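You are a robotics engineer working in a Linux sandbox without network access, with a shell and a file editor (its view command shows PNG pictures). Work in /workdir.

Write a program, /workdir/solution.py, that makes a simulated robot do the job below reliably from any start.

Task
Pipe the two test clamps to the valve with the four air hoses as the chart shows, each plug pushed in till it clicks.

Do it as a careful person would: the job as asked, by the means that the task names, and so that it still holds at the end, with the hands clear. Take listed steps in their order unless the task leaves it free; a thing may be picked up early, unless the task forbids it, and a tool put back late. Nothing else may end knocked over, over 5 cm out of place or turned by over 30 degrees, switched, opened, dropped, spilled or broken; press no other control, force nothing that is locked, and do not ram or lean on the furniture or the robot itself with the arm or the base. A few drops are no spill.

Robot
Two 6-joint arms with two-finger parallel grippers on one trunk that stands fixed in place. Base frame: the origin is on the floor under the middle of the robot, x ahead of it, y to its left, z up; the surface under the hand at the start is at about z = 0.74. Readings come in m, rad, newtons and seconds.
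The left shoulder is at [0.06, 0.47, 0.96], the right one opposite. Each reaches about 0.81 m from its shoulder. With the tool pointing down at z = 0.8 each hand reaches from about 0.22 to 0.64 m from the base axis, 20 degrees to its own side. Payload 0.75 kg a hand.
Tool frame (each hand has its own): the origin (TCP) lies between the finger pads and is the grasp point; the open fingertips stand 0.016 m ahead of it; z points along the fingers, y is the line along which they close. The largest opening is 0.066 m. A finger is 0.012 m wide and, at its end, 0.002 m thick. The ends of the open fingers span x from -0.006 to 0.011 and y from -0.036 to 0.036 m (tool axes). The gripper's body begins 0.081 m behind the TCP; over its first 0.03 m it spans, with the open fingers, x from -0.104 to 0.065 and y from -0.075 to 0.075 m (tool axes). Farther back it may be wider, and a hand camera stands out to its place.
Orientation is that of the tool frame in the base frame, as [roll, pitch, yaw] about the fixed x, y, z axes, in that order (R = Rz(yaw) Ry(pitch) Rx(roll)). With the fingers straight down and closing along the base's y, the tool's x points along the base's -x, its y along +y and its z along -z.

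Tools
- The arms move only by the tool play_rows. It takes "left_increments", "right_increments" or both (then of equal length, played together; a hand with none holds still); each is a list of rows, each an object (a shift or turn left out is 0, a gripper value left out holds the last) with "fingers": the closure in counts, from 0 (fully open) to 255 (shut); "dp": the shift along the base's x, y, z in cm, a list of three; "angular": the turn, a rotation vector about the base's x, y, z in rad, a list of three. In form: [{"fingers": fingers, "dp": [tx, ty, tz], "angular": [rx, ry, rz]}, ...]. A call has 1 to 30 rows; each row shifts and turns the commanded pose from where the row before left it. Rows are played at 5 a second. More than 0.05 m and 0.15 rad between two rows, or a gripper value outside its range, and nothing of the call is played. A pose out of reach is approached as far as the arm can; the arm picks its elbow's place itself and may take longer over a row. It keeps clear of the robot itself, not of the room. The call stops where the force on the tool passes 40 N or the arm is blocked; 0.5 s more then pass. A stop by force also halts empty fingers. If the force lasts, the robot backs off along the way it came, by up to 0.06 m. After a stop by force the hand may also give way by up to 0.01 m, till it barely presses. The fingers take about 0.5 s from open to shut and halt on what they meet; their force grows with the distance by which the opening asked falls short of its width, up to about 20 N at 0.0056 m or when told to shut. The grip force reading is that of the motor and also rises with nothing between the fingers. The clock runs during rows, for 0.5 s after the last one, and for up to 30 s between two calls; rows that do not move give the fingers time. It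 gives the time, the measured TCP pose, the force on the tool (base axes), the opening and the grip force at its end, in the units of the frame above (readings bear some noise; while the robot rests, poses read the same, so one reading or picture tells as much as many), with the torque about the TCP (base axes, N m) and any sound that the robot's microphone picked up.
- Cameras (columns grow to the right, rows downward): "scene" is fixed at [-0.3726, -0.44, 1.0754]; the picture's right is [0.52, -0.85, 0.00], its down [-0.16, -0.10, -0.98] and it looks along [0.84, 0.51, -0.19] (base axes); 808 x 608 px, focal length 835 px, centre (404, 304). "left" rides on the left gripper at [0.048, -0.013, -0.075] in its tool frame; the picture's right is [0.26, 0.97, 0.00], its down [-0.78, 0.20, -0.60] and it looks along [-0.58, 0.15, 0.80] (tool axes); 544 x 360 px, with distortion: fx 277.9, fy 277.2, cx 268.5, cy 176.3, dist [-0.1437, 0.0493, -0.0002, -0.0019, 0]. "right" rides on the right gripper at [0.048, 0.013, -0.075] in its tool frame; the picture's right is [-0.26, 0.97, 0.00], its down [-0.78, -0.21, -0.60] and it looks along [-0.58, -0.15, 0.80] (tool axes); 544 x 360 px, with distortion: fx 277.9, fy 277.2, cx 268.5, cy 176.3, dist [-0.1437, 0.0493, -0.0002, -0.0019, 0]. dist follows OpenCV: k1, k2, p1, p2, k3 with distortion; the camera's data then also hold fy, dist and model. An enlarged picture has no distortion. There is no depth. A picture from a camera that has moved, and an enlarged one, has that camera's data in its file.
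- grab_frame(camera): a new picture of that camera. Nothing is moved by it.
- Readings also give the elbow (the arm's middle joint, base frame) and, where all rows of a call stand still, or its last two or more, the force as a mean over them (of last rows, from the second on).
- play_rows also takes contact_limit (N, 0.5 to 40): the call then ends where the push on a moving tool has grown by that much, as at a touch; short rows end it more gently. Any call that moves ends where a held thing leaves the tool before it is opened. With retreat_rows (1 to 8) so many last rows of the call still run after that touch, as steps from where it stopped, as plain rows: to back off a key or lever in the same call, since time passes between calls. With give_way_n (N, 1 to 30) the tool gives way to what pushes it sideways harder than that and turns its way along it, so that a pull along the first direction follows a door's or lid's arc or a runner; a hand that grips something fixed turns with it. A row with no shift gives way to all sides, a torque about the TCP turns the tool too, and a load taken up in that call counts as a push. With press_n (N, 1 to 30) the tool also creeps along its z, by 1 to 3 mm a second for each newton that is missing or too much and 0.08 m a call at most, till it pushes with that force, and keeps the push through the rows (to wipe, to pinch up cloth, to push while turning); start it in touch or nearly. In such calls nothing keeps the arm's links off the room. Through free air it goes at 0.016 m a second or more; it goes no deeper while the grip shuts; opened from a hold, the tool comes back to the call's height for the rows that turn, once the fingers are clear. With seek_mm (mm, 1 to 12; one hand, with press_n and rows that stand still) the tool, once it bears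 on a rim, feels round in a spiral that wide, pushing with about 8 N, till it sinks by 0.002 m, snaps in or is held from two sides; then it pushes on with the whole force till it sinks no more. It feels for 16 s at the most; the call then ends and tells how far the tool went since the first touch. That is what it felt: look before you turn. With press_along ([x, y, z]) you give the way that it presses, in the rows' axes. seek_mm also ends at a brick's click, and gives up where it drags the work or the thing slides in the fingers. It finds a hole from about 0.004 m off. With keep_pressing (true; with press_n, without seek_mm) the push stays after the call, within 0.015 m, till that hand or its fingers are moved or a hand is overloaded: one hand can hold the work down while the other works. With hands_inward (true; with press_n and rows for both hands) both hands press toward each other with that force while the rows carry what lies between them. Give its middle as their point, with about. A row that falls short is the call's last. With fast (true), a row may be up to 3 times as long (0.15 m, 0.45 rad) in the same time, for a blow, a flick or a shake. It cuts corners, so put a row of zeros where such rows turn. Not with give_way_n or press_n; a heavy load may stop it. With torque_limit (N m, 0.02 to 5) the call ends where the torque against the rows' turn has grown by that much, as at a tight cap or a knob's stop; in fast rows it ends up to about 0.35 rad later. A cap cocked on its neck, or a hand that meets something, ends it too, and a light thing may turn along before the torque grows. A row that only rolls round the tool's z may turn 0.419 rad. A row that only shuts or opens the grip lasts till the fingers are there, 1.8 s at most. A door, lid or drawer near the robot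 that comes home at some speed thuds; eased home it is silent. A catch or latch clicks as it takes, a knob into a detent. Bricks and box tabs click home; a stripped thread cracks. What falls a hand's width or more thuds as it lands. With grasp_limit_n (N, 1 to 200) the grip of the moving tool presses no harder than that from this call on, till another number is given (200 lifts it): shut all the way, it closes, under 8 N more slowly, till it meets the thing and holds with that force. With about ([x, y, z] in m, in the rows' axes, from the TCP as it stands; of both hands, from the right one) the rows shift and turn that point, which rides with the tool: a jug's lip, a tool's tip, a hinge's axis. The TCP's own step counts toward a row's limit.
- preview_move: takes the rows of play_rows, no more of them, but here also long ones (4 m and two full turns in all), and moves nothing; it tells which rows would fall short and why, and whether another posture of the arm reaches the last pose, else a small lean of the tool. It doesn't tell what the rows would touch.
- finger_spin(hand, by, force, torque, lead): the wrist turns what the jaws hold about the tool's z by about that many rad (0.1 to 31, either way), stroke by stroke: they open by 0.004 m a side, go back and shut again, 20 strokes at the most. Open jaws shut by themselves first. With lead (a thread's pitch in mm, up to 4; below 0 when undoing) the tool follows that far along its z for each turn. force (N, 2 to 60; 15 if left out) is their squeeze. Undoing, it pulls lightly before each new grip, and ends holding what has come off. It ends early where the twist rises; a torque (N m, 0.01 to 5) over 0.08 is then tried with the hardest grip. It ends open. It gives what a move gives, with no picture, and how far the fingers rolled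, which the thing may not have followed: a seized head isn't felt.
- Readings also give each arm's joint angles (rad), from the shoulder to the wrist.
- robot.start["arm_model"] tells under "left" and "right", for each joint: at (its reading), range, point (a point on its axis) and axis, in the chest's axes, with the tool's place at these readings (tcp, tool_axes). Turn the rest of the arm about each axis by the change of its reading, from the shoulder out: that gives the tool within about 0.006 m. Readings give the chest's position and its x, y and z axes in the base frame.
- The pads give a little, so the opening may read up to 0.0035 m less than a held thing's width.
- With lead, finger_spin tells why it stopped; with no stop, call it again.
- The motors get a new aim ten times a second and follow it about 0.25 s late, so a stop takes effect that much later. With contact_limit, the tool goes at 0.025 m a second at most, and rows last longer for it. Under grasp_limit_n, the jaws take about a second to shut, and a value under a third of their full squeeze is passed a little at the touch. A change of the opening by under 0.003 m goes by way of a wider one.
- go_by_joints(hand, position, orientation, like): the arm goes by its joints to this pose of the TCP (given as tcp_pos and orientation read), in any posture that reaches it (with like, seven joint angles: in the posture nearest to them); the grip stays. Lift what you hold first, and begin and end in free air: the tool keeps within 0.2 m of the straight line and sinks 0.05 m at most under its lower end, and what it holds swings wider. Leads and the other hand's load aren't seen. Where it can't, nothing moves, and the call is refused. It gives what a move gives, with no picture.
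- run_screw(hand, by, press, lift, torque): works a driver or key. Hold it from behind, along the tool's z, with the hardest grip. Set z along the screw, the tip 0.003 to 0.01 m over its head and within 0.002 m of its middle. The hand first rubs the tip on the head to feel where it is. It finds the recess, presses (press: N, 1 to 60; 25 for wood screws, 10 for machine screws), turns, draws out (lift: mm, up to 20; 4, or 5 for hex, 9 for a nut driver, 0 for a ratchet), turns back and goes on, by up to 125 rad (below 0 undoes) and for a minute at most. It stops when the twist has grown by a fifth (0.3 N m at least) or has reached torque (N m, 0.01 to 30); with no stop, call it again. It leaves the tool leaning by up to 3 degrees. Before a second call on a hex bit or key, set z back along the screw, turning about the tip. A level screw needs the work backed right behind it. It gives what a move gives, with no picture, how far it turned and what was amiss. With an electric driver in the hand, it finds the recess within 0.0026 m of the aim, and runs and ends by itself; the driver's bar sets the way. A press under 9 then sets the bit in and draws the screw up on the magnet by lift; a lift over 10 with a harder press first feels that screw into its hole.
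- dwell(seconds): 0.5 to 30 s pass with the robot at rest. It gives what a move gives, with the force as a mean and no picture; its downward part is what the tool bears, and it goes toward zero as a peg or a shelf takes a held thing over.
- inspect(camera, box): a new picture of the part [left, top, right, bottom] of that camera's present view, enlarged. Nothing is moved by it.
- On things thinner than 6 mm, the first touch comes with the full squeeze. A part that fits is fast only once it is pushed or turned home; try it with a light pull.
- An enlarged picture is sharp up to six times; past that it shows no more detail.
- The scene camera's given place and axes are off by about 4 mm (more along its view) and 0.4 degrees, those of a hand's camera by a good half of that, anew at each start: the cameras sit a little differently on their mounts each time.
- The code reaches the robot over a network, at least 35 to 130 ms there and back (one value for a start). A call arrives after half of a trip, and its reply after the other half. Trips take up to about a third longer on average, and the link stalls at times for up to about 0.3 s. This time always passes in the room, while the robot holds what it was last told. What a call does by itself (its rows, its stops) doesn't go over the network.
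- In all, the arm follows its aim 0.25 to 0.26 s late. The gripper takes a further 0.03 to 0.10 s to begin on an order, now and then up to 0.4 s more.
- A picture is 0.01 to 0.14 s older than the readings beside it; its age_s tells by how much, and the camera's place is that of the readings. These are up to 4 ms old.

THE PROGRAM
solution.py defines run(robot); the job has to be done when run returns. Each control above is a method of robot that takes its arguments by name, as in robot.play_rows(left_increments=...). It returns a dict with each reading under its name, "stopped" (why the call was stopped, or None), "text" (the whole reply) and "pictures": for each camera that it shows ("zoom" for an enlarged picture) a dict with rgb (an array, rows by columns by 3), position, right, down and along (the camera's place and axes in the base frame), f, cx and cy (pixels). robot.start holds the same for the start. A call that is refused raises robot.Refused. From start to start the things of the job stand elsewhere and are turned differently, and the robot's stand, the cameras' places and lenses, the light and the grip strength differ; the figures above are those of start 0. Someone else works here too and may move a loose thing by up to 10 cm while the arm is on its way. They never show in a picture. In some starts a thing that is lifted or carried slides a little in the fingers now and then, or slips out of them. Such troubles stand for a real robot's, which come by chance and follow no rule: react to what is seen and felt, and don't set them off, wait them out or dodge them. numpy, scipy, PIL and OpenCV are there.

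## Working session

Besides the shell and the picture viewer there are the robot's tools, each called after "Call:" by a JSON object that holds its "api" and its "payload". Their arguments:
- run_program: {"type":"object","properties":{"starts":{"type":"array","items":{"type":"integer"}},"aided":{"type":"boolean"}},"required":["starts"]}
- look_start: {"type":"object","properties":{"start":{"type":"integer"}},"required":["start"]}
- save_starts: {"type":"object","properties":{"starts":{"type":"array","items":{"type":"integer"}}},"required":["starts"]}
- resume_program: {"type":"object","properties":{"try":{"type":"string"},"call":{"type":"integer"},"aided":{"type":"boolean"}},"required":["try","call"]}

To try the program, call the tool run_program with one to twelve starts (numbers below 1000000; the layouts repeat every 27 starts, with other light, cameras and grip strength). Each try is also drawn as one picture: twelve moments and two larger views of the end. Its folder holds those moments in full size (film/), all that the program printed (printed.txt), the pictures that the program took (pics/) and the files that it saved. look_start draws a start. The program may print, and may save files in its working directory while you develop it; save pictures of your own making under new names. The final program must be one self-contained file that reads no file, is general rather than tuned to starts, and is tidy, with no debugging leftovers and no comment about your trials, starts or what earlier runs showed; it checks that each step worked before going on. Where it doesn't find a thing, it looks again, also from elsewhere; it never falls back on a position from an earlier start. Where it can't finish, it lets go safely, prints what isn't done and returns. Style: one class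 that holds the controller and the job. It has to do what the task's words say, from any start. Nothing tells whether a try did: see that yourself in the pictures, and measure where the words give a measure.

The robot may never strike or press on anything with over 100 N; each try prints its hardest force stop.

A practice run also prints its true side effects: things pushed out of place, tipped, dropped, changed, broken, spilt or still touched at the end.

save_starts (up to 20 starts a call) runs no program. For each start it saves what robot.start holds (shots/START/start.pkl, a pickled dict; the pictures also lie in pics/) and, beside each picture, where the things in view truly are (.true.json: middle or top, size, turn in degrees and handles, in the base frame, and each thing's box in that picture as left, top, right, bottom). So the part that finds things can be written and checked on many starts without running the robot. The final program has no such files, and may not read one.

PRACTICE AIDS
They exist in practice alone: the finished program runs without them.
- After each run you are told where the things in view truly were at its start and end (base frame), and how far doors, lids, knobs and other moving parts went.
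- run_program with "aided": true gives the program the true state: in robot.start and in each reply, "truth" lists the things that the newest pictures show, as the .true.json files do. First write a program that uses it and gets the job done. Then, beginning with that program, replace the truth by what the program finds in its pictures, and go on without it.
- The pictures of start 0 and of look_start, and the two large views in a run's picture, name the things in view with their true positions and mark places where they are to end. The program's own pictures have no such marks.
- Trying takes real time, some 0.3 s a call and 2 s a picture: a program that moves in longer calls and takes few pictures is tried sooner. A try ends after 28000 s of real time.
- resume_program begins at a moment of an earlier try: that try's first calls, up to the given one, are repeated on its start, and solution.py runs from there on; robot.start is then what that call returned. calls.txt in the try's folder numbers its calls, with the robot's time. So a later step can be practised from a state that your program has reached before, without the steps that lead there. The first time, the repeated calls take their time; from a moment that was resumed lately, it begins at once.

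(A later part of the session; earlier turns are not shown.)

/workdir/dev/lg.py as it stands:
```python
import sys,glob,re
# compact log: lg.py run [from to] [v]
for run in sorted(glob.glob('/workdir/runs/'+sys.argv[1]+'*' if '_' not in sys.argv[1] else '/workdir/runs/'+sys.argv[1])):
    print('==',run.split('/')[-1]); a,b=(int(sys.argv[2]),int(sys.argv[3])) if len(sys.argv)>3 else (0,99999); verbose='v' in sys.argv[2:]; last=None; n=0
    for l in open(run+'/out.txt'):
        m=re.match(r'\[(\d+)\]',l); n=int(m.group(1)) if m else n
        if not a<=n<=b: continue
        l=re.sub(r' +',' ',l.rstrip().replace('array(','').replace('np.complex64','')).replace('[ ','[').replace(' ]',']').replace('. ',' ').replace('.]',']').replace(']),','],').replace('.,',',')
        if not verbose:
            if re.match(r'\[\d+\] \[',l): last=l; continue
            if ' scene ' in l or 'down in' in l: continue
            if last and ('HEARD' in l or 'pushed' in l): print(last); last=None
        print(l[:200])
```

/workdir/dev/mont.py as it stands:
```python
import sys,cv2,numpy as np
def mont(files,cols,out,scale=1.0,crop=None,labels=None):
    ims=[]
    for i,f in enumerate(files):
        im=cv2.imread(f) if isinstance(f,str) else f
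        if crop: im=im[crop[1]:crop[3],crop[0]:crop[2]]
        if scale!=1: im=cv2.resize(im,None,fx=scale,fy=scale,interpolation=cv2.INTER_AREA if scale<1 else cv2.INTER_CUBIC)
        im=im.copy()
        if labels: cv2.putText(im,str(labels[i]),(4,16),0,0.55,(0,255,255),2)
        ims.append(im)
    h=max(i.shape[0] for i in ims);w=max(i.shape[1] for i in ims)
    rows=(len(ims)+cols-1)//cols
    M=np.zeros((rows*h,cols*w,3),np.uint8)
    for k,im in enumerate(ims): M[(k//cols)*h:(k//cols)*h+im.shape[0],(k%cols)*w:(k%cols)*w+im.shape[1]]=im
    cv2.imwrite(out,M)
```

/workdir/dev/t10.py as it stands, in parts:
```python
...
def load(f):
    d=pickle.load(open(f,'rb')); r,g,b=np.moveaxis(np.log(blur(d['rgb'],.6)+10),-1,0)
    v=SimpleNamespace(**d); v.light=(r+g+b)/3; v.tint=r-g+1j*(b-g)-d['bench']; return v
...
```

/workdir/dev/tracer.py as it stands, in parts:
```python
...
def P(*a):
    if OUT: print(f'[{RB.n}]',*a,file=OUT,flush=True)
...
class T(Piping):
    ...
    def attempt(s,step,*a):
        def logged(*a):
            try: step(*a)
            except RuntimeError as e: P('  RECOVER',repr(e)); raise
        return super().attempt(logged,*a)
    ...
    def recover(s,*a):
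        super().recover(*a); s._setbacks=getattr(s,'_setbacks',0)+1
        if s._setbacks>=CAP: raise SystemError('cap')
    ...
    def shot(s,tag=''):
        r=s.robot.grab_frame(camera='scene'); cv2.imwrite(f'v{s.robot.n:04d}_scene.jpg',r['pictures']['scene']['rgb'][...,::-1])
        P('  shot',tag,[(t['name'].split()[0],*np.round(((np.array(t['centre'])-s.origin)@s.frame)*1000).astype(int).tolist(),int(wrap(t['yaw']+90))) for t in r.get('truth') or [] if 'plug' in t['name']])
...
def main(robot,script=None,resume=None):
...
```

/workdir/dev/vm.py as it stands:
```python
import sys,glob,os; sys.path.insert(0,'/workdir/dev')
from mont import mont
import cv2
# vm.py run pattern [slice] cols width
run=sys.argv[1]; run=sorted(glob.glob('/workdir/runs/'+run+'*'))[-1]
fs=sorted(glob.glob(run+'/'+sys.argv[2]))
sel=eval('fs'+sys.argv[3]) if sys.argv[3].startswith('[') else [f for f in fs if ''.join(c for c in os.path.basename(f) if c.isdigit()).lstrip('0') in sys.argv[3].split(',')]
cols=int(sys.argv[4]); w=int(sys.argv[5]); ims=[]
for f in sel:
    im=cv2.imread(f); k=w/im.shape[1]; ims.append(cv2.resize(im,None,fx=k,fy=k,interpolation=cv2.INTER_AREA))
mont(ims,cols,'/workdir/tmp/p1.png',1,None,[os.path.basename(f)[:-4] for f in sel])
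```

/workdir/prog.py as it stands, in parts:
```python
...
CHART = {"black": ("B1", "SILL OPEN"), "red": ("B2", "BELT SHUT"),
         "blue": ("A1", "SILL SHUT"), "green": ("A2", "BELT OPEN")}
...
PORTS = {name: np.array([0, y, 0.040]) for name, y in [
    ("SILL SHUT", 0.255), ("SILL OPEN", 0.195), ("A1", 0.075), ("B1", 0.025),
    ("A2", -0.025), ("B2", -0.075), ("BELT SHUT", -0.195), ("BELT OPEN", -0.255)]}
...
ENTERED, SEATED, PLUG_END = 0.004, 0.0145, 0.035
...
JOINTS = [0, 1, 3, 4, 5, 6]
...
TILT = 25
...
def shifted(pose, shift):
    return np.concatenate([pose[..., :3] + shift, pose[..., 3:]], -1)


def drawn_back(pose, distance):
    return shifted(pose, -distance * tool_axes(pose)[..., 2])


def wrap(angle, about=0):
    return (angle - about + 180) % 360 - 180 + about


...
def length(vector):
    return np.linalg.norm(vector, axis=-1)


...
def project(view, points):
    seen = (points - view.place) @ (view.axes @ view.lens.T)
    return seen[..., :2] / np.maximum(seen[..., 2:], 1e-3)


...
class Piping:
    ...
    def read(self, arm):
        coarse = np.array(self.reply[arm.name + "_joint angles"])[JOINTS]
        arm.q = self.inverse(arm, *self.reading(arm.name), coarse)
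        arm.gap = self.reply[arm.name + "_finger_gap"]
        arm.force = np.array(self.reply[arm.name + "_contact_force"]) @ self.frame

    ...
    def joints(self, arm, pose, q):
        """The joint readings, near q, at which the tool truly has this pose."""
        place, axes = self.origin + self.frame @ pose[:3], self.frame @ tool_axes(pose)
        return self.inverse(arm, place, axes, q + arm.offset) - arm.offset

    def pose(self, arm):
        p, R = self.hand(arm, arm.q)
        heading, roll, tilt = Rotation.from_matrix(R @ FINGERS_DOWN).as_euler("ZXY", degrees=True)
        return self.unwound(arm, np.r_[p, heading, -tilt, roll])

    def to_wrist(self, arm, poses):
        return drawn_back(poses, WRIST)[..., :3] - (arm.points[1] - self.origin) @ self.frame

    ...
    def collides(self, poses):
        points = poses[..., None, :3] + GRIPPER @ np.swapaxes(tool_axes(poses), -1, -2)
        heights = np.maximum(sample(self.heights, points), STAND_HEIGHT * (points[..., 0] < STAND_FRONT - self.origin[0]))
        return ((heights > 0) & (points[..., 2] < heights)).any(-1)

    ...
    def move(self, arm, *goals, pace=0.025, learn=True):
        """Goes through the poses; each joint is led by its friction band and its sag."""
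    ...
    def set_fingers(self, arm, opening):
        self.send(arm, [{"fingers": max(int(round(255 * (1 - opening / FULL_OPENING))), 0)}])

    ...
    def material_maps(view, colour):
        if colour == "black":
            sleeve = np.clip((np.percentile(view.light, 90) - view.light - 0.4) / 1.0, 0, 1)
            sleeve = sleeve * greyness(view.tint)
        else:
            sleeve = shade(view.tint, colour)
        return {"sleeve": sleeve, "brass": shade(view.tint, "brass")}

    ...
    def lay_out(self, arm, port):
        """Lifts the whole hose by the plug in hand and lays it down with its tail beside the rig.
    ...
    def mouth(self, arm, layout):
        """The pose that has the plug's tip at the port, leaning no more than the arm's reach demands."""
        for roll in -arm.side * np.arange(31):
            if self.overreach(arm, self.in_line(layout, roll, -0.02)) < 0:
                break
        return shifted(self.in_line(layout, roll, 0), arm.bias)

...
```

```bash
cd /workdir; python3 dev/lg.py 045_start9 | sed -E "s/\('(blue|black|red)'[^)]*\)?,? ?//g"; python3 dev/vm.py 045_start9 'v*scene.jpg' '[:6]' 3 500
```

```text
== 045_start9
[575] ROUND t 694 fitted 7
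[581] ATTEMPT shift ['green']
[581] end [-488.9 65.6 3.3]
[581] tow plan right r 0.0033 [-239.8 -7 16 343.8 0 0] open 16 cost 1.0 -> [-140 -170 20 90 0 0] 4.0
[581] take right 0.0033 [-239.8 -7 16 343.8 0 0] cost 1.0
[585] close [-239.8 -7.8 17.2 349.7 0 10] open 16 cost 1.44
[598] taken err [0.8 -0 3.6 -359.9 0.3 -0.1] gap 4.2 grip 32.7
[599] shot before [('green', -323, 4, -175, -122), ('green', -9, -34, 40, 0), 
[600] at [-154.4 -18.9 180.6 -10.3 0.1 9.7] [-2.9 -3.6 -0.3]
[601] shot [('green', -264, -3, -38, -126), ('green', -9, -34, 40, -2), 
[602] at [-79.2 -138.3 177.5 89.9 -0.3 3.3] [9.9 10.1 0]
[603] shot [('green', -203, -270, 16, 9), ('green', -9, -34, 41, -5), 
[604] at [-142.3 -173.5 27.7 90.7 0.7 0.9] [1.7 1.8 3.3]
[605] shot [('green', -258, -392, 7, -130), ('green', -9, -33, 40, 0), 
[605] let go right [-142.3 -173.5 27.7 90.7 0.7 0.9] gap 4.2
[609] ROUND t 737 fitted 7
[615] ATTEMPT shift ['green']
[615] end [41 -309 7.5]
[615] tow plan right r 0.0033 [-63.5 -251.1 16 134.2 0 0] open 16 cost 1.0 -> [-120 -250 20 115 0 0] 9.2
[615] take right 0.0033 [-63.5 -251.1 16 134.2 0 0] cost 1.0
[620] close [-62.7 -250.4 16 134 0 0] open 16 cost 1.0
[631] taken err [-0.8 -0.3 2.8 0 -0 0.2] gap 3.5 grip 33.4
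[632] shot before [('green', 26, -330, 13, 10), ('green', -9, -34, 40, 2), 
[633] at [-88.2 -248.9 126.3 134.3 0 0.2] [6.4 4.1 -1.6]
[634] shot [('green', -25, -328, 53, 55), ('green', -9, -34, 40, 2), 
[635] at [-118.2 -243.3 125.9 115.3 0.4 0] [6.1 4.4 -2]
[636] shot [('green', -74, -336, 52, 25), ('green', -9, -34, 40, 2), 
[637] at [-124 -251 22.6 114.8 0.5 0.4] [2 0.8 2.3]
[638] shot [('green', -62, -363, 8, -56), ('green', -9, -34, 40, 2), 
[638] let go right [-124 -251 22.6 114.8 0.5 0.4] gap 3.5
[643] shot end [('green', -65, -363, 8, -52), ('green', -9, -34, 40, 2), 
[643] END fitted 7 t 789.9 real 149
```

View /workdir/tmp/p1.png

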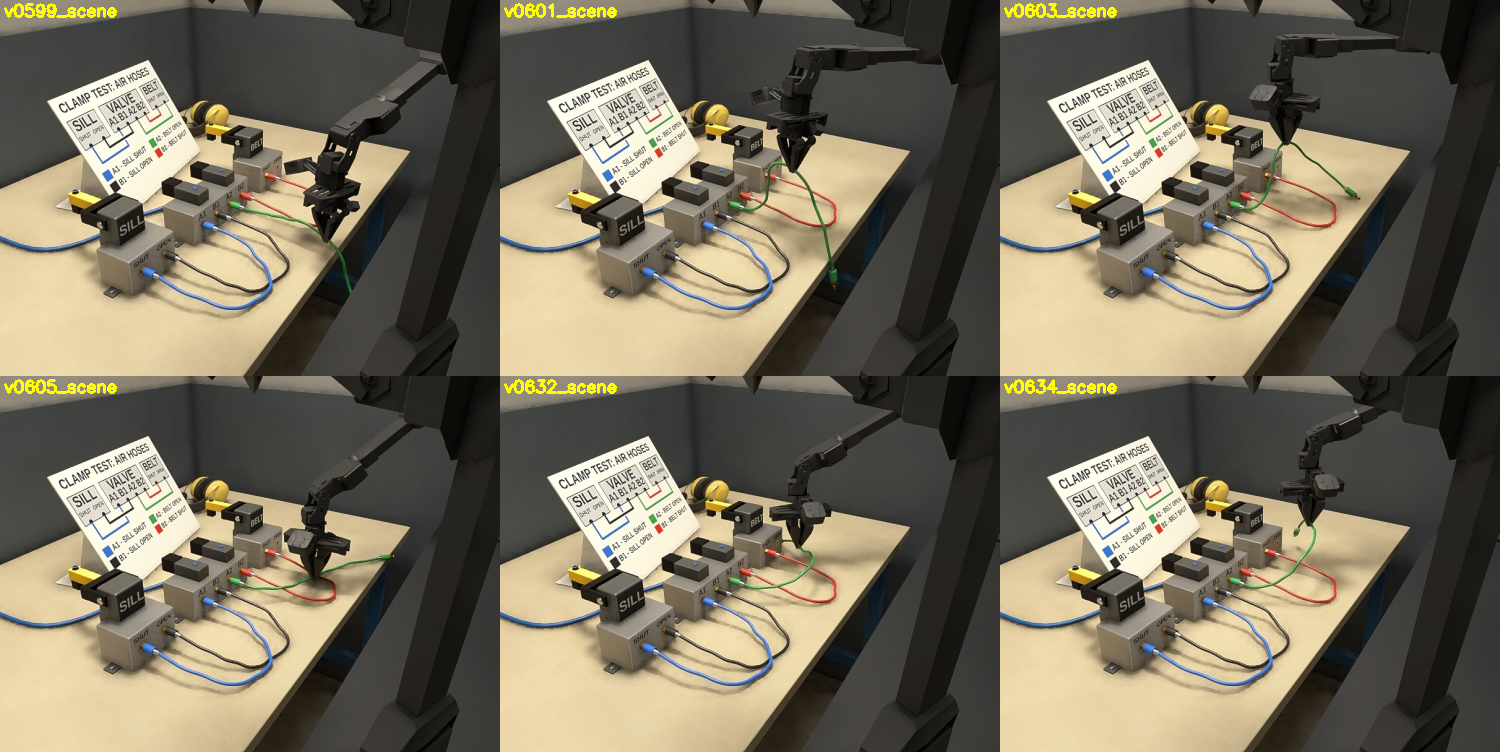

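```bash
cd /workdir; sed -n '26,32p' runs/045_start9/calls.txt; sed -n '603,608p' runs/045_start9/calls.txt; cat > solution.py <<'E'
import sys; sys.path[:0]=['/workdir','/workdir/dev']
from laytest import *
def script(C):
    C.reply=C.robot.start
    for a in C.arms: C.read(a); a.aim=a.q+a.sag
    arm=C.arms[1]
    def look(tag):
        r=C.robot.grab_frame(camera='scene'); cv2.imwrite(f'v{C.robot.n:04d}_scene.jpg',r['pictures']['scene']['rgb'][150:450,350:750,::-1])
        P(tag,r.get('time'),[(t['name'][6:],*np.round(((np.array(t['centre'])-C.origin)@C.frame)*1000).astype(int).tolist(),int(wrap(t.get('yaw',0)+90))) for t in r['truth'] if 'green' in t['name']])
    for i in range(2): look('held')
    C.set_fingers(arm,0.014)
    for i in range(6): look('open')
    C.move(arm,drawn_back(C.pose(arm),.03))
    for i in range(2): look('up3')
    C.move(arm,drawn_back(C.pose(arm),.1))
    for i in range(2): look('up10')
def run(robot): tracer.main(robot,script,resume=('035_start9',575))
E
```

```text
26 43.3 s play_rows
27 43.4 s inspect
28 48.5 s play_rows
29 48.6 s inspect
30 48.7 s inspect
31 48.8 s inspect
32 48.9 s inspect
603 728.8 s grab_frame
604 731.4 s play_rows
605 731.5 s grab_frame
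606 732.8 s play_rows
607 733.8 s play_rows
608 735.4 s play_rows
```

Call:
{"api": "resume_program", "payload": {"try": "045_start9", "call": 605, "aided": true}}

```text
start 9: the program ran to its end; ended at 736 s after 15 calls; force stops 0; side effects: none; picture: runs/046_start9/film.png
truly, at the start (base frame, m): blue air hose middle [0.48, 0.019, 0.746]; blue hose plug middle [0.486, 0.257, 0.747], turned 1.0 degrees; blue hose plug middle [0.483, -0.219, 0.747], turned 178.0 degrees; black air hose middle [0.37, 0.085, 0.743]; black hose plug middle [0.335, 0.32, 0.747], turned 10.0 degrees; black hose plug middle [0.417, -0.149, 0.747], turned -170.0 degrees; green air hose middle [0.458, 0.093, 0.743]; green hose plug middle [0.431, 0.329, 0.747], turned 5.0 degrees; green hose plug middle [0.516, -0.137, 0.747], turned -164.0 degrees; red air hose middle [0.348, 0.012, 0.743]; red hose plug middle [0.329, 0.249, 0.747], turned 6.0 degrees; red hose plug middle [0.377, -0.225, 0.747], turned -174.0 degrees
truly, at the end (base frame, m): blue air hose middle [0.401, 0.226, 0.762]; blue hose plug middle [0.521, 0.135, 0.78], turned -90.0 degrees; blue hose plug middle [0.521, 0.315, 0.78], turned -90.0 degrees; black air hose middle [0.401, 0.167, 0.76]; black hose plug middle [0.521, 0.085, 0.78], turned -90.0 degrees; black hose plug middle [0.521, 0.255, 0.78], turned -91.0 degrees; green air hose middle [0.417, -0.113, 0.764]; green hose plug middle [0.487, -0.317, 0.748], turned -145.0 degrees; green hose plug middle [0.521, 0.034, 0.78], turned -88.0 degrees; red air hose middle [0.398, -0.078, 0.76]; red hose plug middle [0.521, -0.136, 0.78], turned -88.0 degrees; red hose plug middle [0.521, -0.015, 0.78], turned -90.0 degrees
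fitted 7
```

```bash
cd /workdir; cat runs/046_start9/out.txt; python3 dev/vm.py 046_start9 'v*scene.jpg' '[:12]' 4 400
```

```text
[576] held None [('air hose', -145, -191, 20, 90), ('hose plug', -258, -392, 7, -131), ('hose plug', -9, -33, 40, 0)]
[577] held None [('air hose', -145, -191, 20, 90), ('hose plug', -258, -392, 7, -131), ('hose plug', -9, -33, 40, 0)]
[579] open None [('air hose', -88, -180, 25, 90), ('hose plug', 47, -320, 11, -17), ('hose plug', -9, -34, 40, 2)]
[580] open None [('air hose', -88, -180, 25, 90), ('hose plug', 47, -320, 11, -17), ('hose plug', -9, -34, 40, 2)]
[581] open None [('air hose', -88, -180, 25, 90), ('hose plug', 47, -320, 11, -17), ('hose plug', -9, -34, 40, 2)]
[582] open None [('air hose', -88, -180, 25, 90), ('hose plug', 47, -320, 11, -16), ('hose plug', -9, -34, 40, 2)]
[583] open None [('air hose', -88, -180, 25, 90), ('hose plug', 47, -320, 11, -16), ('hose plug', -9, -34, 40, 2)]
[584] open None [('air hose', -88, -180, 25, 90), ('hose plug', 47, -320, 11, -16), ('hose plug', -9, -34, 40, 2)]
[586] up3 None [('air hose', -105, -183, 26, 90), ('hose plug', -22, -381, 8, -48), ('hose plug', -9, -34, 40, 2)]
[587] up3 None [('air hose', -113, -181, 24, 90), ('hose plug', -45, -385, 8, -54), ('hose plug', -9, -34, 40, 2)]
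[589] up10 None [('air hose', -116, -179, 24, 90), ('hose plug', -49, -384, 8, -55), ('hose plug', -9, -34, 40, 2)]
[590] up10 None [('air hose', -116, -179, 24, 90), ('hose plug', -49, -384, 8, -55), ('hose plug', -9, -34, 40, 2)]
[590] END fitted 7 t 736.1 real 21
```

View /workdir/tmp/p1.png

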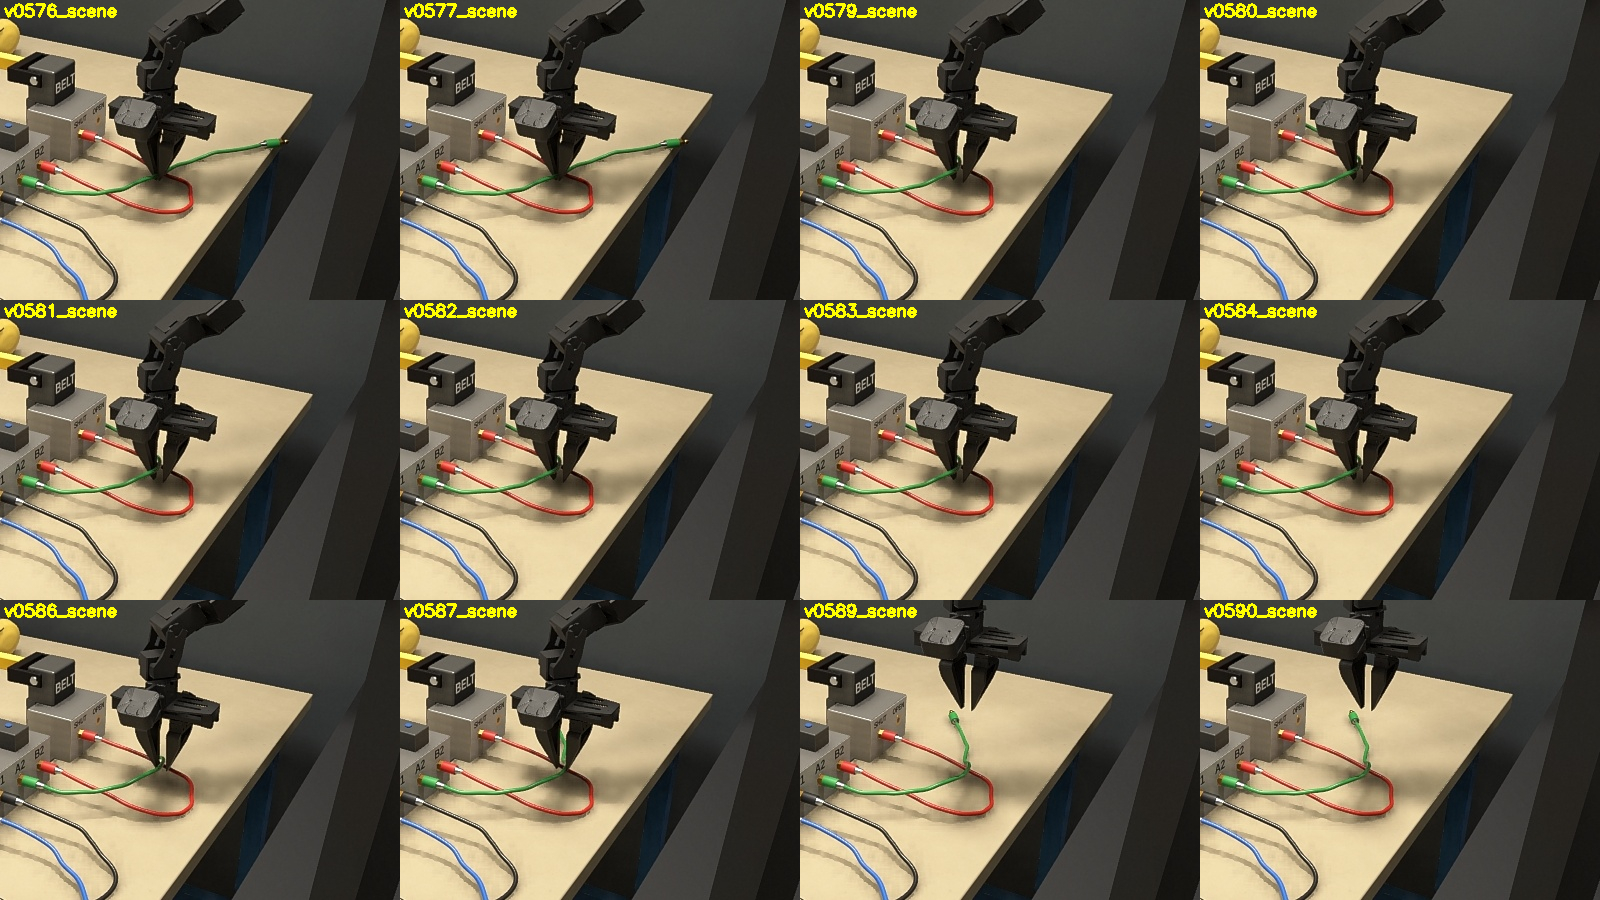

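```bash
cd /workdir; python3 dev/sm.py 035; for s in 1 5; do grep ROUND runs/035_start$s/out.txt | tr '\n' ' '; echo; done; cat > dev/aside.py <<'E'
import sys; sys.path[:0]=['/workdir','/workdir/dev']
import tracer
from tracer import *
def make(n):
    def script(C):
        def insert(arm,colour,name):
            layout=np.r_[0.002,0,0.011,TILT,0,PORTS[name]]
            m=C.mouth(arm,layout); C.move(arm,shifted(m,[-.043,0,0])); C.move(arm,shifted(m,[-.005,0,0])); C.robot.dwell(seconds=10)
            raise RuntimeError('forced')
        C.insert=insert; C.snap=lambda: None; tracer.CAP=99
        for i in range(n):
            C.tries=dict.fromkeys(CHART,0)
            if not C.attempt(C.do_step,0): C.recover()
            C.shot('end')
    return script
E
```

```text
035_start1 32:B1 (14,-2) 95:SILLOPEN (14,0) 147:B2 (13,3) 206:BELTSHUT (14,1) 262:A1 (15,0) 323:SILLSHUT (14,2) 376:~green 404:A2 !green plug has shifted in the fingers') 452:A2 !green plug has shifted in the fingers') <thud> <thud, thud, thud> !oose hose is in sight') !oose hose is in sight') !oose hose is in sight') if s._setbacks>=CAP: raise SystemError('cap') SystemError: cap
035_start2 32:B1 HANGS (15,-1) 102:SILLOPEN (16,0) 155:B2 (14,4) 218:BELTSHUT FAIL(3,-3) (14,-3) 289:A1 (16,-4) 354:SILLSHUT (16,-6) 407:~green 435:~green 462:A2 (14,-3) 526:BELTOPEN (15,0) END fitted 8 t 715.0 real 1100
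035_start5 32:~blue 58:A1 HANGS (14,-5) 128:SILLSHUT (15,2) 181:B1 FAIL(1,0) !black plug has shifted in the fingers') 250:B1 FAIL(4,1) (11,-4) 331:~black 356:SILLOPEN FAIL(3,-1) (9,0) 425:~green 451:A2 !green plug has shifted in the fingers') 500:A2 FAIL(4,-1) (12,-2) 577:BELTOPEN (12,-3) 626:B2 ? HANGS HANGS !red plug has shifted in the fingers') <thud, thud, thud, thud> !oose hose is in sight') !oose hose is in sight') if s._setbacks>=CAP: raise SystemError('cap') SystemError: cap
035_start6 32:B2 FAIL(0,-5) (13,10) 113:BELTSHUT (14,1) 165:B1 (14,-2) 230:SILLOPEN (14,-5) 283:A2 (13,1) 344:BELTOPEN (15,-2) 397:~blue 423:A1 (16,-2) 487:SILLSHUT (16,-3) END fitted 8 t 619.7 real 975
035_start7 34:B2 HANGS (14,6) 104:BELTSHUT (15,-2) 160:~black 188:A1 (15,0) 252:SILLSHUT (16,-5) 304:B1 (15,-2) 367:SILLOPEN (15,-2) 418:~green 445:A2 (18,4) 510:BELTOPEN (16,-1) END fitted 8 t 674.8 real 1040
035_start9 32:B2 (12,0) 93:BELTSHUT (13,2) 144:B1 (14,0) 204:SILLOPEN (15,-2) 254:~blue 282:A1 (21,1) 348:~blue 375:SILLSHUT (16,-1) 428:~green 455:A2 ? ? ? !old on the green hose where it was seen') 473:A2 ? ? ? !old on the green hose where it was seen') 491:~green 517:A2 (13,4) 581:~green <pop> 609:~green 637:BELTOPEN (16,-2) END fitted 8 t 842.2 real 1260
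[28] ROUND t 51 fitted 0 [89] ROUND t 126 fitted 1 [142] ROUND t 176 fitted 2 [200] ROUND t 248 fitted 3 [257] ROUND t 300 fitted 4 [317] ROUND t 373 fitted 5 [371] ROUND t 423 fitted 6 [399] ROUND t 456 fitted 6 [446] ROUND t 530 fitted 6 [494] ROUND t 601 fitted 6 [500] ROUND t 608 fitted 6 [506] ROUND t 611 fitted 6 
[28] ROUND t 50 fitted 0 [53] ROUND t 78 fitted 0 [122] ROUND t 178 fitted 1 [176] ROUND t 230 fitted 2 [244] ROUND t 315 fitted 2 [325] ROUND t 409 fitted 3 [351] ROUND t 439 fitted 3 [420] ROUND t 502 fitted 4 [446] ROUND t 537 fitted 4 [494] ROUND t 609 fitted 4 [571] ROUND t 698 fitted 5 [621] ROUND t 747 fitted 6 [687] ROUND t 858 fitted 6 [693] ROUND t 866 fitted 6 
```

```bash
cd /workdir; cat > solution.py <<'E'
import sys; sys.path[:0]=['/workdir','/workdir/dev']
import tracer, aside
def run(robot): tracer.main(robot,aside.make(5),resume=('035_start1',399))
E
```

```text
(no output)
```

Call:
{"api": "resume_program", "payload": {"try": "035_start1", "call": 399, "aided": true}}

```text
start 1: the program ran to its end; ended at 842 s after 199 calls; force stops 0; side effects: none; picture: runs/047_start1/film.png
truly, at the start (base frame, m): blue air hose middle [0.463, 0.145, 0.743]; blue hose plug middle [0.454, 0.383, 0.747], turned 4.0 degrees; blue hose plug middle [0.483, -0.092, 0.747], turned -176.0 degrees; black air hose middle [0.42, -0.08, 0.743]; black hose plug middle [0.425, 0.158, 0.747], turned 0.0 degrees; black hose plug middle [0.426, -0.318, 0.747], turned -180.0 degrees; green air hose middle [0.375, 0.213, 0.743]; green hose plug middle [0.374, 0.451, 0.747], turned 2.0 degrees; green hose plug middle [0.388, -0.024, 0.747], turned -178.0 degrees; red air hose middle [0.364, 0.012, 0.743]; red hose plug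 middle [0.351, 0.25, 0.747], turned 5.0 degrees; red hose plug middle [0.388, -0.225, 0.747], turned -176.0 degrees
truly, at the end (base frame, m): blue air hose middle [0.4, 0.225, 0.762]; blue hose plug middle [0.521, 0.135, 0.78], turned -90.0 degrees; blue hose plug middle [0.52, 0.315, 0.78], turned -90.0 degrees; black air hose middle [0.4, 0.167, 0.759]; black hose plug middle [0.521, 0.085, 0.78], turned -90.0 degrees; black hose plug middle [0.52, 0.255, 0.779], turned -90.0 degrees; green air hose middle [0.434, -0.328, 0.746]; green hose plug middle [0.359, -0.531, 0.748], turned -4.0 degrees; green hose plug middle [0.624, -0.231, 0.748], turned 95.0 degrees; red air hose middle [0.398, -0.083, 0.76]; red hose plug middle [0.52, -0.135, 0.78], turned -89.0 degrees; red hose plug middle [0.521, -0.015, 0.78], turned -89.0 degrees; hose chart middle [0.856, 0.031, 0.873], turned -106.0 degrees
Setback: forced.
Setback: forced.
Setback: forced.
Setback: forced.
Setback: the right arm fell short.
fitted 6
```

```bash
cd /workdir; python3 dev/lg.py 047_start1 | sed -E "s/\('(blue|black|red)'[^)]*\)?,? ?//g" | grep -v "close\|taken\|ROUND"; python3 dev/vm.py 047_start1 'v*top.png' '[:6]' 2 700
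```

```text
== 047_start1
[405] ATTEMPT plug_in ['green', 'A2']
[405] take right 0.0075 [-126.4 -173.8 17 -80 25 0] cost 0.0
[429] shot laid [('green', -110, -421, 8, -67), ('green', -69, -24, 74, 2), 
[431] tail fine
[434] RECOVER RuntimeError('forced')
[435] let go right [-71.2 -25.4 21.6 19.9 24.7 0.5] gap 13.7
[440] shot end [('green', -155, -422, 8, 105), ('green', -146, 44, 8, -104), 
[446] ATTEMPT plug_in ['green', 'A2']
[446] take right 0.0075 [-149.5 -416.8 17 -76 25 0] cost 0.0
[470] shot laid [('green', -70, -24, 71, -176), ('green', -102, -410, 8, 117), 
[472] tail fine
[475] RECOVER RuntimeError('forced')
[476] let go right [-71.7 -26 20.5 20.2 24.8 0.4] gap 13.5
[481] shot end [('green', -153, 23, 8, 72), ('green', -139, -423, 8, -60), 
[487] ATTEMPT plug_in ['green', 'A2']
[487] take right 0.0075 [-135.1 -419.1 17 -60 25 0] cost 0.0
[511] shot laid [('green', -74, -411, 8, -60), ('green', -71, -24, 72, 4), 
[513] tail fine
[516] RECOVER RuntimeError('forced')
[517] let go right [-71.4 -26.5 20.7 20.1 24.9 0.2] gap 13.5
[522] shot end [('green', -52, -382, 8, -39), ('green', -157, 41, 8, 71), 
[528] ATTEMPT plug_in ['green', 'A2']
[528] take right 0.0075 [-49.7 -375.6 17 -40 25 0] cost 0.0
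[553] shot laid [('green', -71, -23, 75, 38), ('green', 4, -361, 8, -45), 
[555] tail fine
[558] RECOVER RuntimeError('forced')
[559] let go right [-71.4 -28 20.5 20.1 24.7 0.4] gap 13.7
[564] shot end [('green', -94, 18, 8, 54), ('green', -6, -360, 8, -38), 
[570] ATTEMPT plug_in ['green', 'A2']
[570] take right 0.0075 [-5.7 -354.6 17 -40 25 0] cost 0.0
[591] TEXT right hand out of reach, approached as far as the arm can: row 1 (row 1: the arm is stretched; short by 0.013 m and 0.035 rad)
[591] JOINTS [0.344, -0.086, 0.0, 1.236, 0.571, 1.581, 1.997] [-0.028, 0.642, 0.0, 0.244, 0.951, 2.11, -0.993]
[591] RECOVER RuntimeError('the right arm fell short')
[593] let go right [45.2 -330.4 185.8 -30.8 19.4 -15.1] gap 13.7
[594] HEARD heard: thud
[598] shot end [('green', -184, -593, 8, 86), ('green', 85, -296, 8, -175), 
[598] END fitted 6 t 841.8 real 473
```

View /workdir/tmp/p1.png

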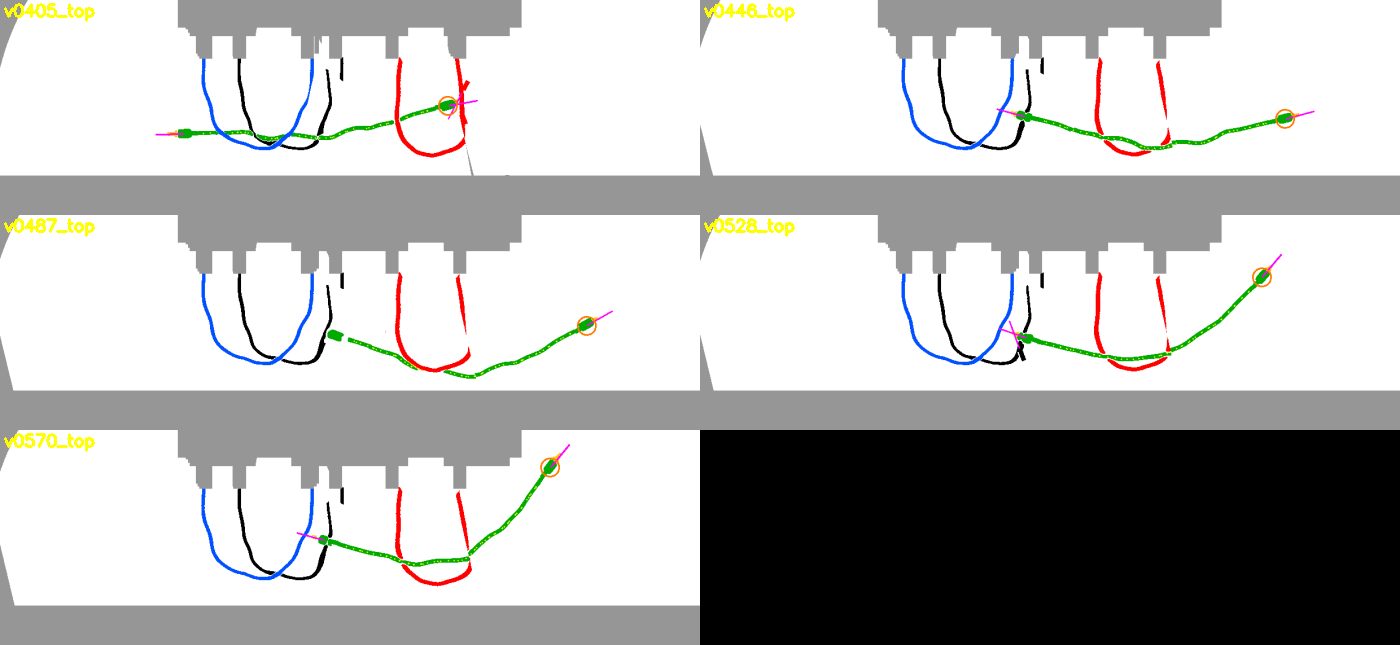

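```bash
cd /workdir; sed -n '586,598p' runs/047_start1/calls.txt; grep -A8 "^\[570\] ATT" runs/047_start1/out.txt | cut -c1-220; python3 - <<'E'
import sys,pickle; sys.path[:0]=['/workdir','/workdir/dev']
from prog import *
np.set_printoptions(precision=2,suppress=True,linewidth=200)
C=Piping.__new__(Piping); C.__dict__.update(pickle.load(open('runs/035_start1/snap399.pkl','rb')))
a=C.arms[1]; print(C.origin,a.offset,a.sag)
a.q=np.array([-0.028, 0.642, 0.0, 0.244, 0.951, 2.11, -0.993])[JOINTS]; print(C.pose(a)*[1e3,1e3,1e3,1,1,1], length(C.to_wrist(a,C.pose(a))))
a.q=C.joints(a,np.array([-.0057,-.3546,.057,-40,25,0]),np.array([.5,.5,1,0,1.5,0])); print(a.q)
def aim(arm,aims):
    for q in aims[::3]:
        arm.q=q-arm.sag; p=C.pose(arm); print(q,p*[1e3,1e3,1e3,1,1,1],length(C.to_wrist(arm,p)).round(3))
    raise SystemExit
a.aim=a.q+a.sag; C.aim=aim; C.lay_out(a,PORTS['A2'])
E
```

```text
586 806.5 s play_rows
587 813.1 s play_rows
588 819.6 s play_rows
589 822.2 s play_rows
590 825.8 s dwell
591 826.5 s play_rows
592 833.1 s play_rows
593 835.7 s play_rows
594 837.5 s play_rows
595 838.6 s play_rows
596 840.4 s play_rows
597 841.8 s play_rows
598 841.9 s grab_frame
[570] ATTEMPT plug_in ['green', 'A2']
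[570]  take right 0.0075 [  -5.7 -354.6   17.   -40.    25.     0. ] cost 0.0
[574]   scene green 1 [(array([   4., -362.]), -36, 1.57)] 4 | true [(-136, 41, 8, 74), (-8, -361, 8, -38)]
[574]   close [  -5.4 -353.3   17.   -37.8   25.     0. ] open 25 cost 0.0
[584]   down in 9
[586]   taken err [-1.1  0.7  1.1  0.6 -0.2 -0.1] gap 13.7 grip 28.7
[591]    TEXT right hand out of reach, approached as far as the arm can: row 1 (row 1: the arm is stretched; short by 0.013 m and 0.035 rad)
[591]    JOINTS [0.344, -0.086, 0.0, 1.236, 0.571, 1.581, 1.997] [-0.028, 0.642, 0.0, 0.244, 0.951, 2.11, -0.993]
[591]   RECOVER RuntimeError('the right arm fell short')
[0.54 0.06 0.74] [ 0.02  0.01 -0.01 -0.04 -0.03  0.02] [ 0.01 -0.03  0.02 -0.02 -0.04  0.01]
[ -26.68 -398.21  469.47   87.48   43.77    4.43] 0.6058322559026852
[ 0.5   0.66  1.57 -0.52  0.87  1.54]
[ 0.49  0.58  1.65 -0.56  0.85  1.65] [ -15.82 -371.66   66.68  -45.67   25.73    0.61] 0.46
[ 0.45  0.5   1.78 -0.59  0.92  1.91] [ -47.53 -420.16   73.7   -62.34   27.24    0.63] 0.434
[ 0.38  0.44  1.87 -0.58  1.    2.12] [ -79.24 -468.62   80.79  -79.     28.77    0.62] 0.414
[ 0.31  0.38  1.9  -0.59  1.1   2.22] [ -93.88 -510.28  104.19  -90.12   31.75    1.47] 0.407
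[ 0.27  0.31  1.88 -0.68  1.22  2.18] [ -91.68 -544.12  150.92  -90.12   38.47    1.49] 0.411
[ 0.23  0.25  1.86 -0.78  1.33  2.12] [ -89.53 -577.9   197.7   -90.12   45.2     1.5 ] 0.417
[ 0.21  0.2   1.8  -0.86  1.43  2.04] [ -86.07 -598.87  246.75  -89.89   51.01    1.51] 0.429
[ 0.23  0.18  1.69 -0.91  1.56  1.95] [ -80.79 -599.16  300.23  -89.89   54.99    1.51] 0.453
[ 0.24  0.17  1.55 -0.98  1.67  1.84] [ -75.51 -599.49  353.68  -89.89   58.96    1.5 ] 0.479
[ 0.28  0.23  1.38 -1.03  1.79  1.72] [ -62.98 -583.05  386.69  -89.89   61.47   -0.61] 0.51
[ 0.36  0.33  1.1  -1.04  1.95  1.6 ] [ -53.91 -537.61  422.38  -89.89   59.42   -0.59] 0.551
[ 0.43  0.52  0.63 -1.13  2.06  1.39] [ -28.77 -493.18  460.44  -85.94   58.23    1.92] 0.594
[ 0.5   0.47  0.61 -1.12  2.06  1.4 ] [ -44.71 -469.58  486.45  -82.49   56.29    6.31] 0.595
[ 0.54  0.42  0.61 -1.06  2.04  1.25] [ -53.75 -453.62  499.35  -73.2    53.42    1.43] 0.595
[ 0.55  0.27  0.82 -0.94  1.82  1.16] [ -42.77 -443.44  505.82  -56.51   52.58    0.63] 0.58
[ 0.53  0.08  1.08 -0.81  1.56  1.04] [ -41.69 -440.98  505.48  -40.05   51.56    0.59] 0.553
[ 0.47 -0.04  1.23 -0.63  1.34  0.82] [ -40.97 -436.51  505.29  -23.36   50.53    0.48] 0.532
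[ 0.37 -0.12  1.31 -0.38  1.17  0.48] [ -40.28 -431.81  505.24   -6.68   49.46    0.3 ] 0.52
[ 0.25 -0.14  1.31 -0.04  1.11  0.07] [ -39.3  -426.89  512.09   10.01   49.23    0.12] 0.52
[ 0.13 -0.06  1.25  0.28  1.19 -0.34] [ -27.8  -420.65  494.54   26.7    45.87    0.21] 0.529
[ 0.04  0.03  1.12  0.51  1.36 -0.67] [ -26.86 -416.93  494.37   43.38   44.78    0.41] 0.547
[-0.02  0.18  0.91  0.67  1.6  -0.89] [ -26.03 -413.    494.07   60.07   43.72    0.55] 0.571
[-0.03  0.38  0.6   0.79  1.87 -1.02] [ -28.44 -408.77  490.57   76.76   42.69    0.62] 0.595
```

```bash
cd /workdir; python3 - <<'E'
import sys,pickle; sys.path[:0]=['/workdir','/workdir/dev']
from prog import *
np.set_printoptions(precision=3,suppress=True,linewidth=200)
for run in ('035_start1','035_start6','035_start7','035_start9'):
  C=Piping.__new__(Piping); C.__dict__.update(pickle.load(open(f'runs/{run}/snap28.pkl' if run[-1]!='7' else 'runs/035_start7/snap29.pkl','rb'))) if __import__('os').path.exists(f'runs/{run}/snap28.pkl') else C.__dict__.update(pickle.load(open(sorted(__import__('glob').glob(f'runs/{run}/snap??.pkl'))[0],'rb')))
  a=C.arms[1]
  for tilt in (10,15,20,25,30):
    m=C.mouth(a,np.r_[.002,0,.011,tilt,0,PORTS['A2']]); s=shifted(m,[.02,0,0]); q=C.joints(a,s,np.array([.8,.8,1,0,1.2,.8]))
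    print(run,C.origin,tilt,m[5],length(C.to_wrist(a,s)).round(3),q[2].round(2),C.collides(shifted(m,[SEATED-.008,0,0])),C.collides(shifted(m,[SEATED,0,0])))
E
python3 - <<'E'
import pickle,glob,numpy as np,sys
sys.path[:0]=['/workdir']
np.set_printoptions(precision=3,suppress=True,linewidth=200)
S=np.array([a.sag for f in glob.glob('/workdir/runs/035*/snap*.pkl') for a in pickle.load(open(f,'rb'))['arms']]); print(S.std(0),abs(S).max(0))
E
```

```text
035_start1 [0.536 0.064 0.74 ] 10 30.0 0.591 0.65 False True
035_start1 [0.536 0.064 0.74 ] 15 30.0 0.579 0.8 False True
035_start1 [0.536 0.064 0.74 ] 20 27.0 0.575 0.85 False False
035_start1 [0.536 0.064 0.74 ] 25 23.0 0.575 0.85 False False
035_start1 [0.536 0.064 0.74 ] 30 20.0 0.573 0.87 False False
035_start6 [0.531 0.053 0.739] 10 30.0 0.579 0.79 False True
035_start6 [0.531 0.053 0.739] 15 27.0 0.574 0.85 False False
035_start6 [0.531 0.053 0.739] 20 22.0 0.575 0.83 False False
035_start6 [0.531 0.053 0.739] 25 19.0 0.573 0.85 False False
035_start6 [0.531 0.053 0.739] 30 15.0 0.574 0.84 False False
035_start7 [0.534 0.053 0.74 ] 10 30.0 0.58 0.76 False True
035_start7 [0.534 0.053 0.74 ] 15 28.0 0.573 0.84 False False
035_start7 [0.534 0.053 0.74 ] 20 23.0 0.575 0.83 False False
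035_start7 [0.534 0.053 0.74 ] 25 19.0 0.575 0.82 False False
035_start7 [0.534 0.053 0.74 ] 30 16.0 0.574 0.83 False False
035_start9 [0.53  0.068 0.74 ] 10 30.0 0.59 0.65 False True
035_start9 [0.53  0.068 0.74 ] 15 30.0 0.578 0.8 False True
035_start9 [0.53  0.068 0.74 ] 20 27.0 0.574 0.84 False False
035_start9 [0.53  0.068 0.74 ] 25 23.0 0.574 0.85 False False
035_start9 [0.53  0.068 0.74 ] 30 19.0 0.575 0.84 False False
[0.006 0.008 0.023 0.017 0.017 0.019] [0.017 0.028 0.049 0.042 0.052 0.046]
```

```bash
cd /workdir; cat > dev/t13.py <<'E'
import sys,glob,pickle,re; sys.path[:0]=['/workdir','/workdir/dev']
from prog import *
from t10 import load
np.set_printoptions(precision=2,suppress=True,linewidth=200)
R={}
for run in sorted(glob.glob('runs/035*')):
    views=sorted(int(f[-8:-4]) for f in glob.glob(run+'/view*.pkl'))
    for f in sorted(glob.glob(run+'/v*_top.png')):
        n=int(f[-12:-8]); vs=[load(f'{run}/view{k:04d}.pkl') for k in range(n-3,n+1)]
        T=[(t['name'].split()[0],(np.array(t['centre'])-vs[0].origin)@vs[0].frame) for v in vs for t in v.truth if t['name'].endswith('plug')]
        for c in CHART:
            maps=[Piping.material_maps(v,c)['sleeve'] for v in vs]
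            for name in CHART[c]:
                P=PORTS[name]; true=any(k==c and length(p-P-[-.011,0,0])<.02 for k,p in T)
                pts=P+np.array([(-SEATED+dx,dy,0) for dx in (-.006,0,.006) for dy in (-.003,0,.003)])
                nud=np.array([(dx,dy,0) for dx in (-.003,0,.003) for dy in (-.004,0,.004)])
                s=max(ndimage.map_coordinates(m,project(v,pts+nud[:,None]).T[::-1],order=1).mean(0).max() for v,m in zip(vs,maps))
                R.setdefault((c,true),[]).append((round(float(s),2),run[9:],n,name))
for k in sorted(R): print(k,len(R[k]),sorted(R[k],reverse=not k[1])[:4])
E
python3 dev/t13.py
```

```text
('black', False) 45 [(0.21, 'start7', 160, 'B1'), (0.21, 'start7', 104, 'B1'), (0.2, 'start7', 34, 'B1'), (0.19, 'start7', 252, 'B1')]
('black', True) 97 [(0.47, 'start9', 473, 'SILL OPEN'), (0.48, 'start6', 344, 'SILL OPEN'), (0.49, 'start7', 445, 'SILL OPEN'), (0.5, 'start6', 397, 'SILL OPEN')]
('blue', False) 67 [(0.0, 'start9', 375, 'SILL SHUT'), (0.0, 'start9', 348, 'SILL SHUT'), (0.0, 'start9', 282, 'SILL SHUT'), (0.0, 'start9', 282, 'A1')]
('blue', True) 75 [(1.0, 'start1', 323, 'A1'), (1.0, 'start1', 376, 'A1'), (1.0, 'start1', 376, 'SILL SHUT'), (1.0, 'start1', 404, 'A1')]
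('green', False) 125 [(0.0, 'start9', 637, 'BELT OPEN'), (0.0, 'start9', 637, 'A2'), (0.0, 'start9', 609, 'BELT OPEN'), (0.0, 'start9', 609, 'A2')]
('green', True) 17 [(1.0, 'start2', 526, 'A2'), (1.0, 'start5', 577, 'A2'), (1.0, 'start5', 626, 'A2'), (1.0, 'start5', 626, 'BELT OPEN')]
('red', False) 51 [(0.0, 'start9', 93, 'BELT SHUT'), (0.0, 'start9', 32, 'BELT SHUT'), (0.0, 'start9', 32, 'B2'), (0.0, 'start7', 104, 'BELT SHUT')]
('red', True) 91 [(0.96, 'start9', 254, 'B2'), (0.97, 'start9', 204, 'B2'), (0.97, 'start9', 282, 'B2'), (0.97, 'start9', 428, 'B2')]
```

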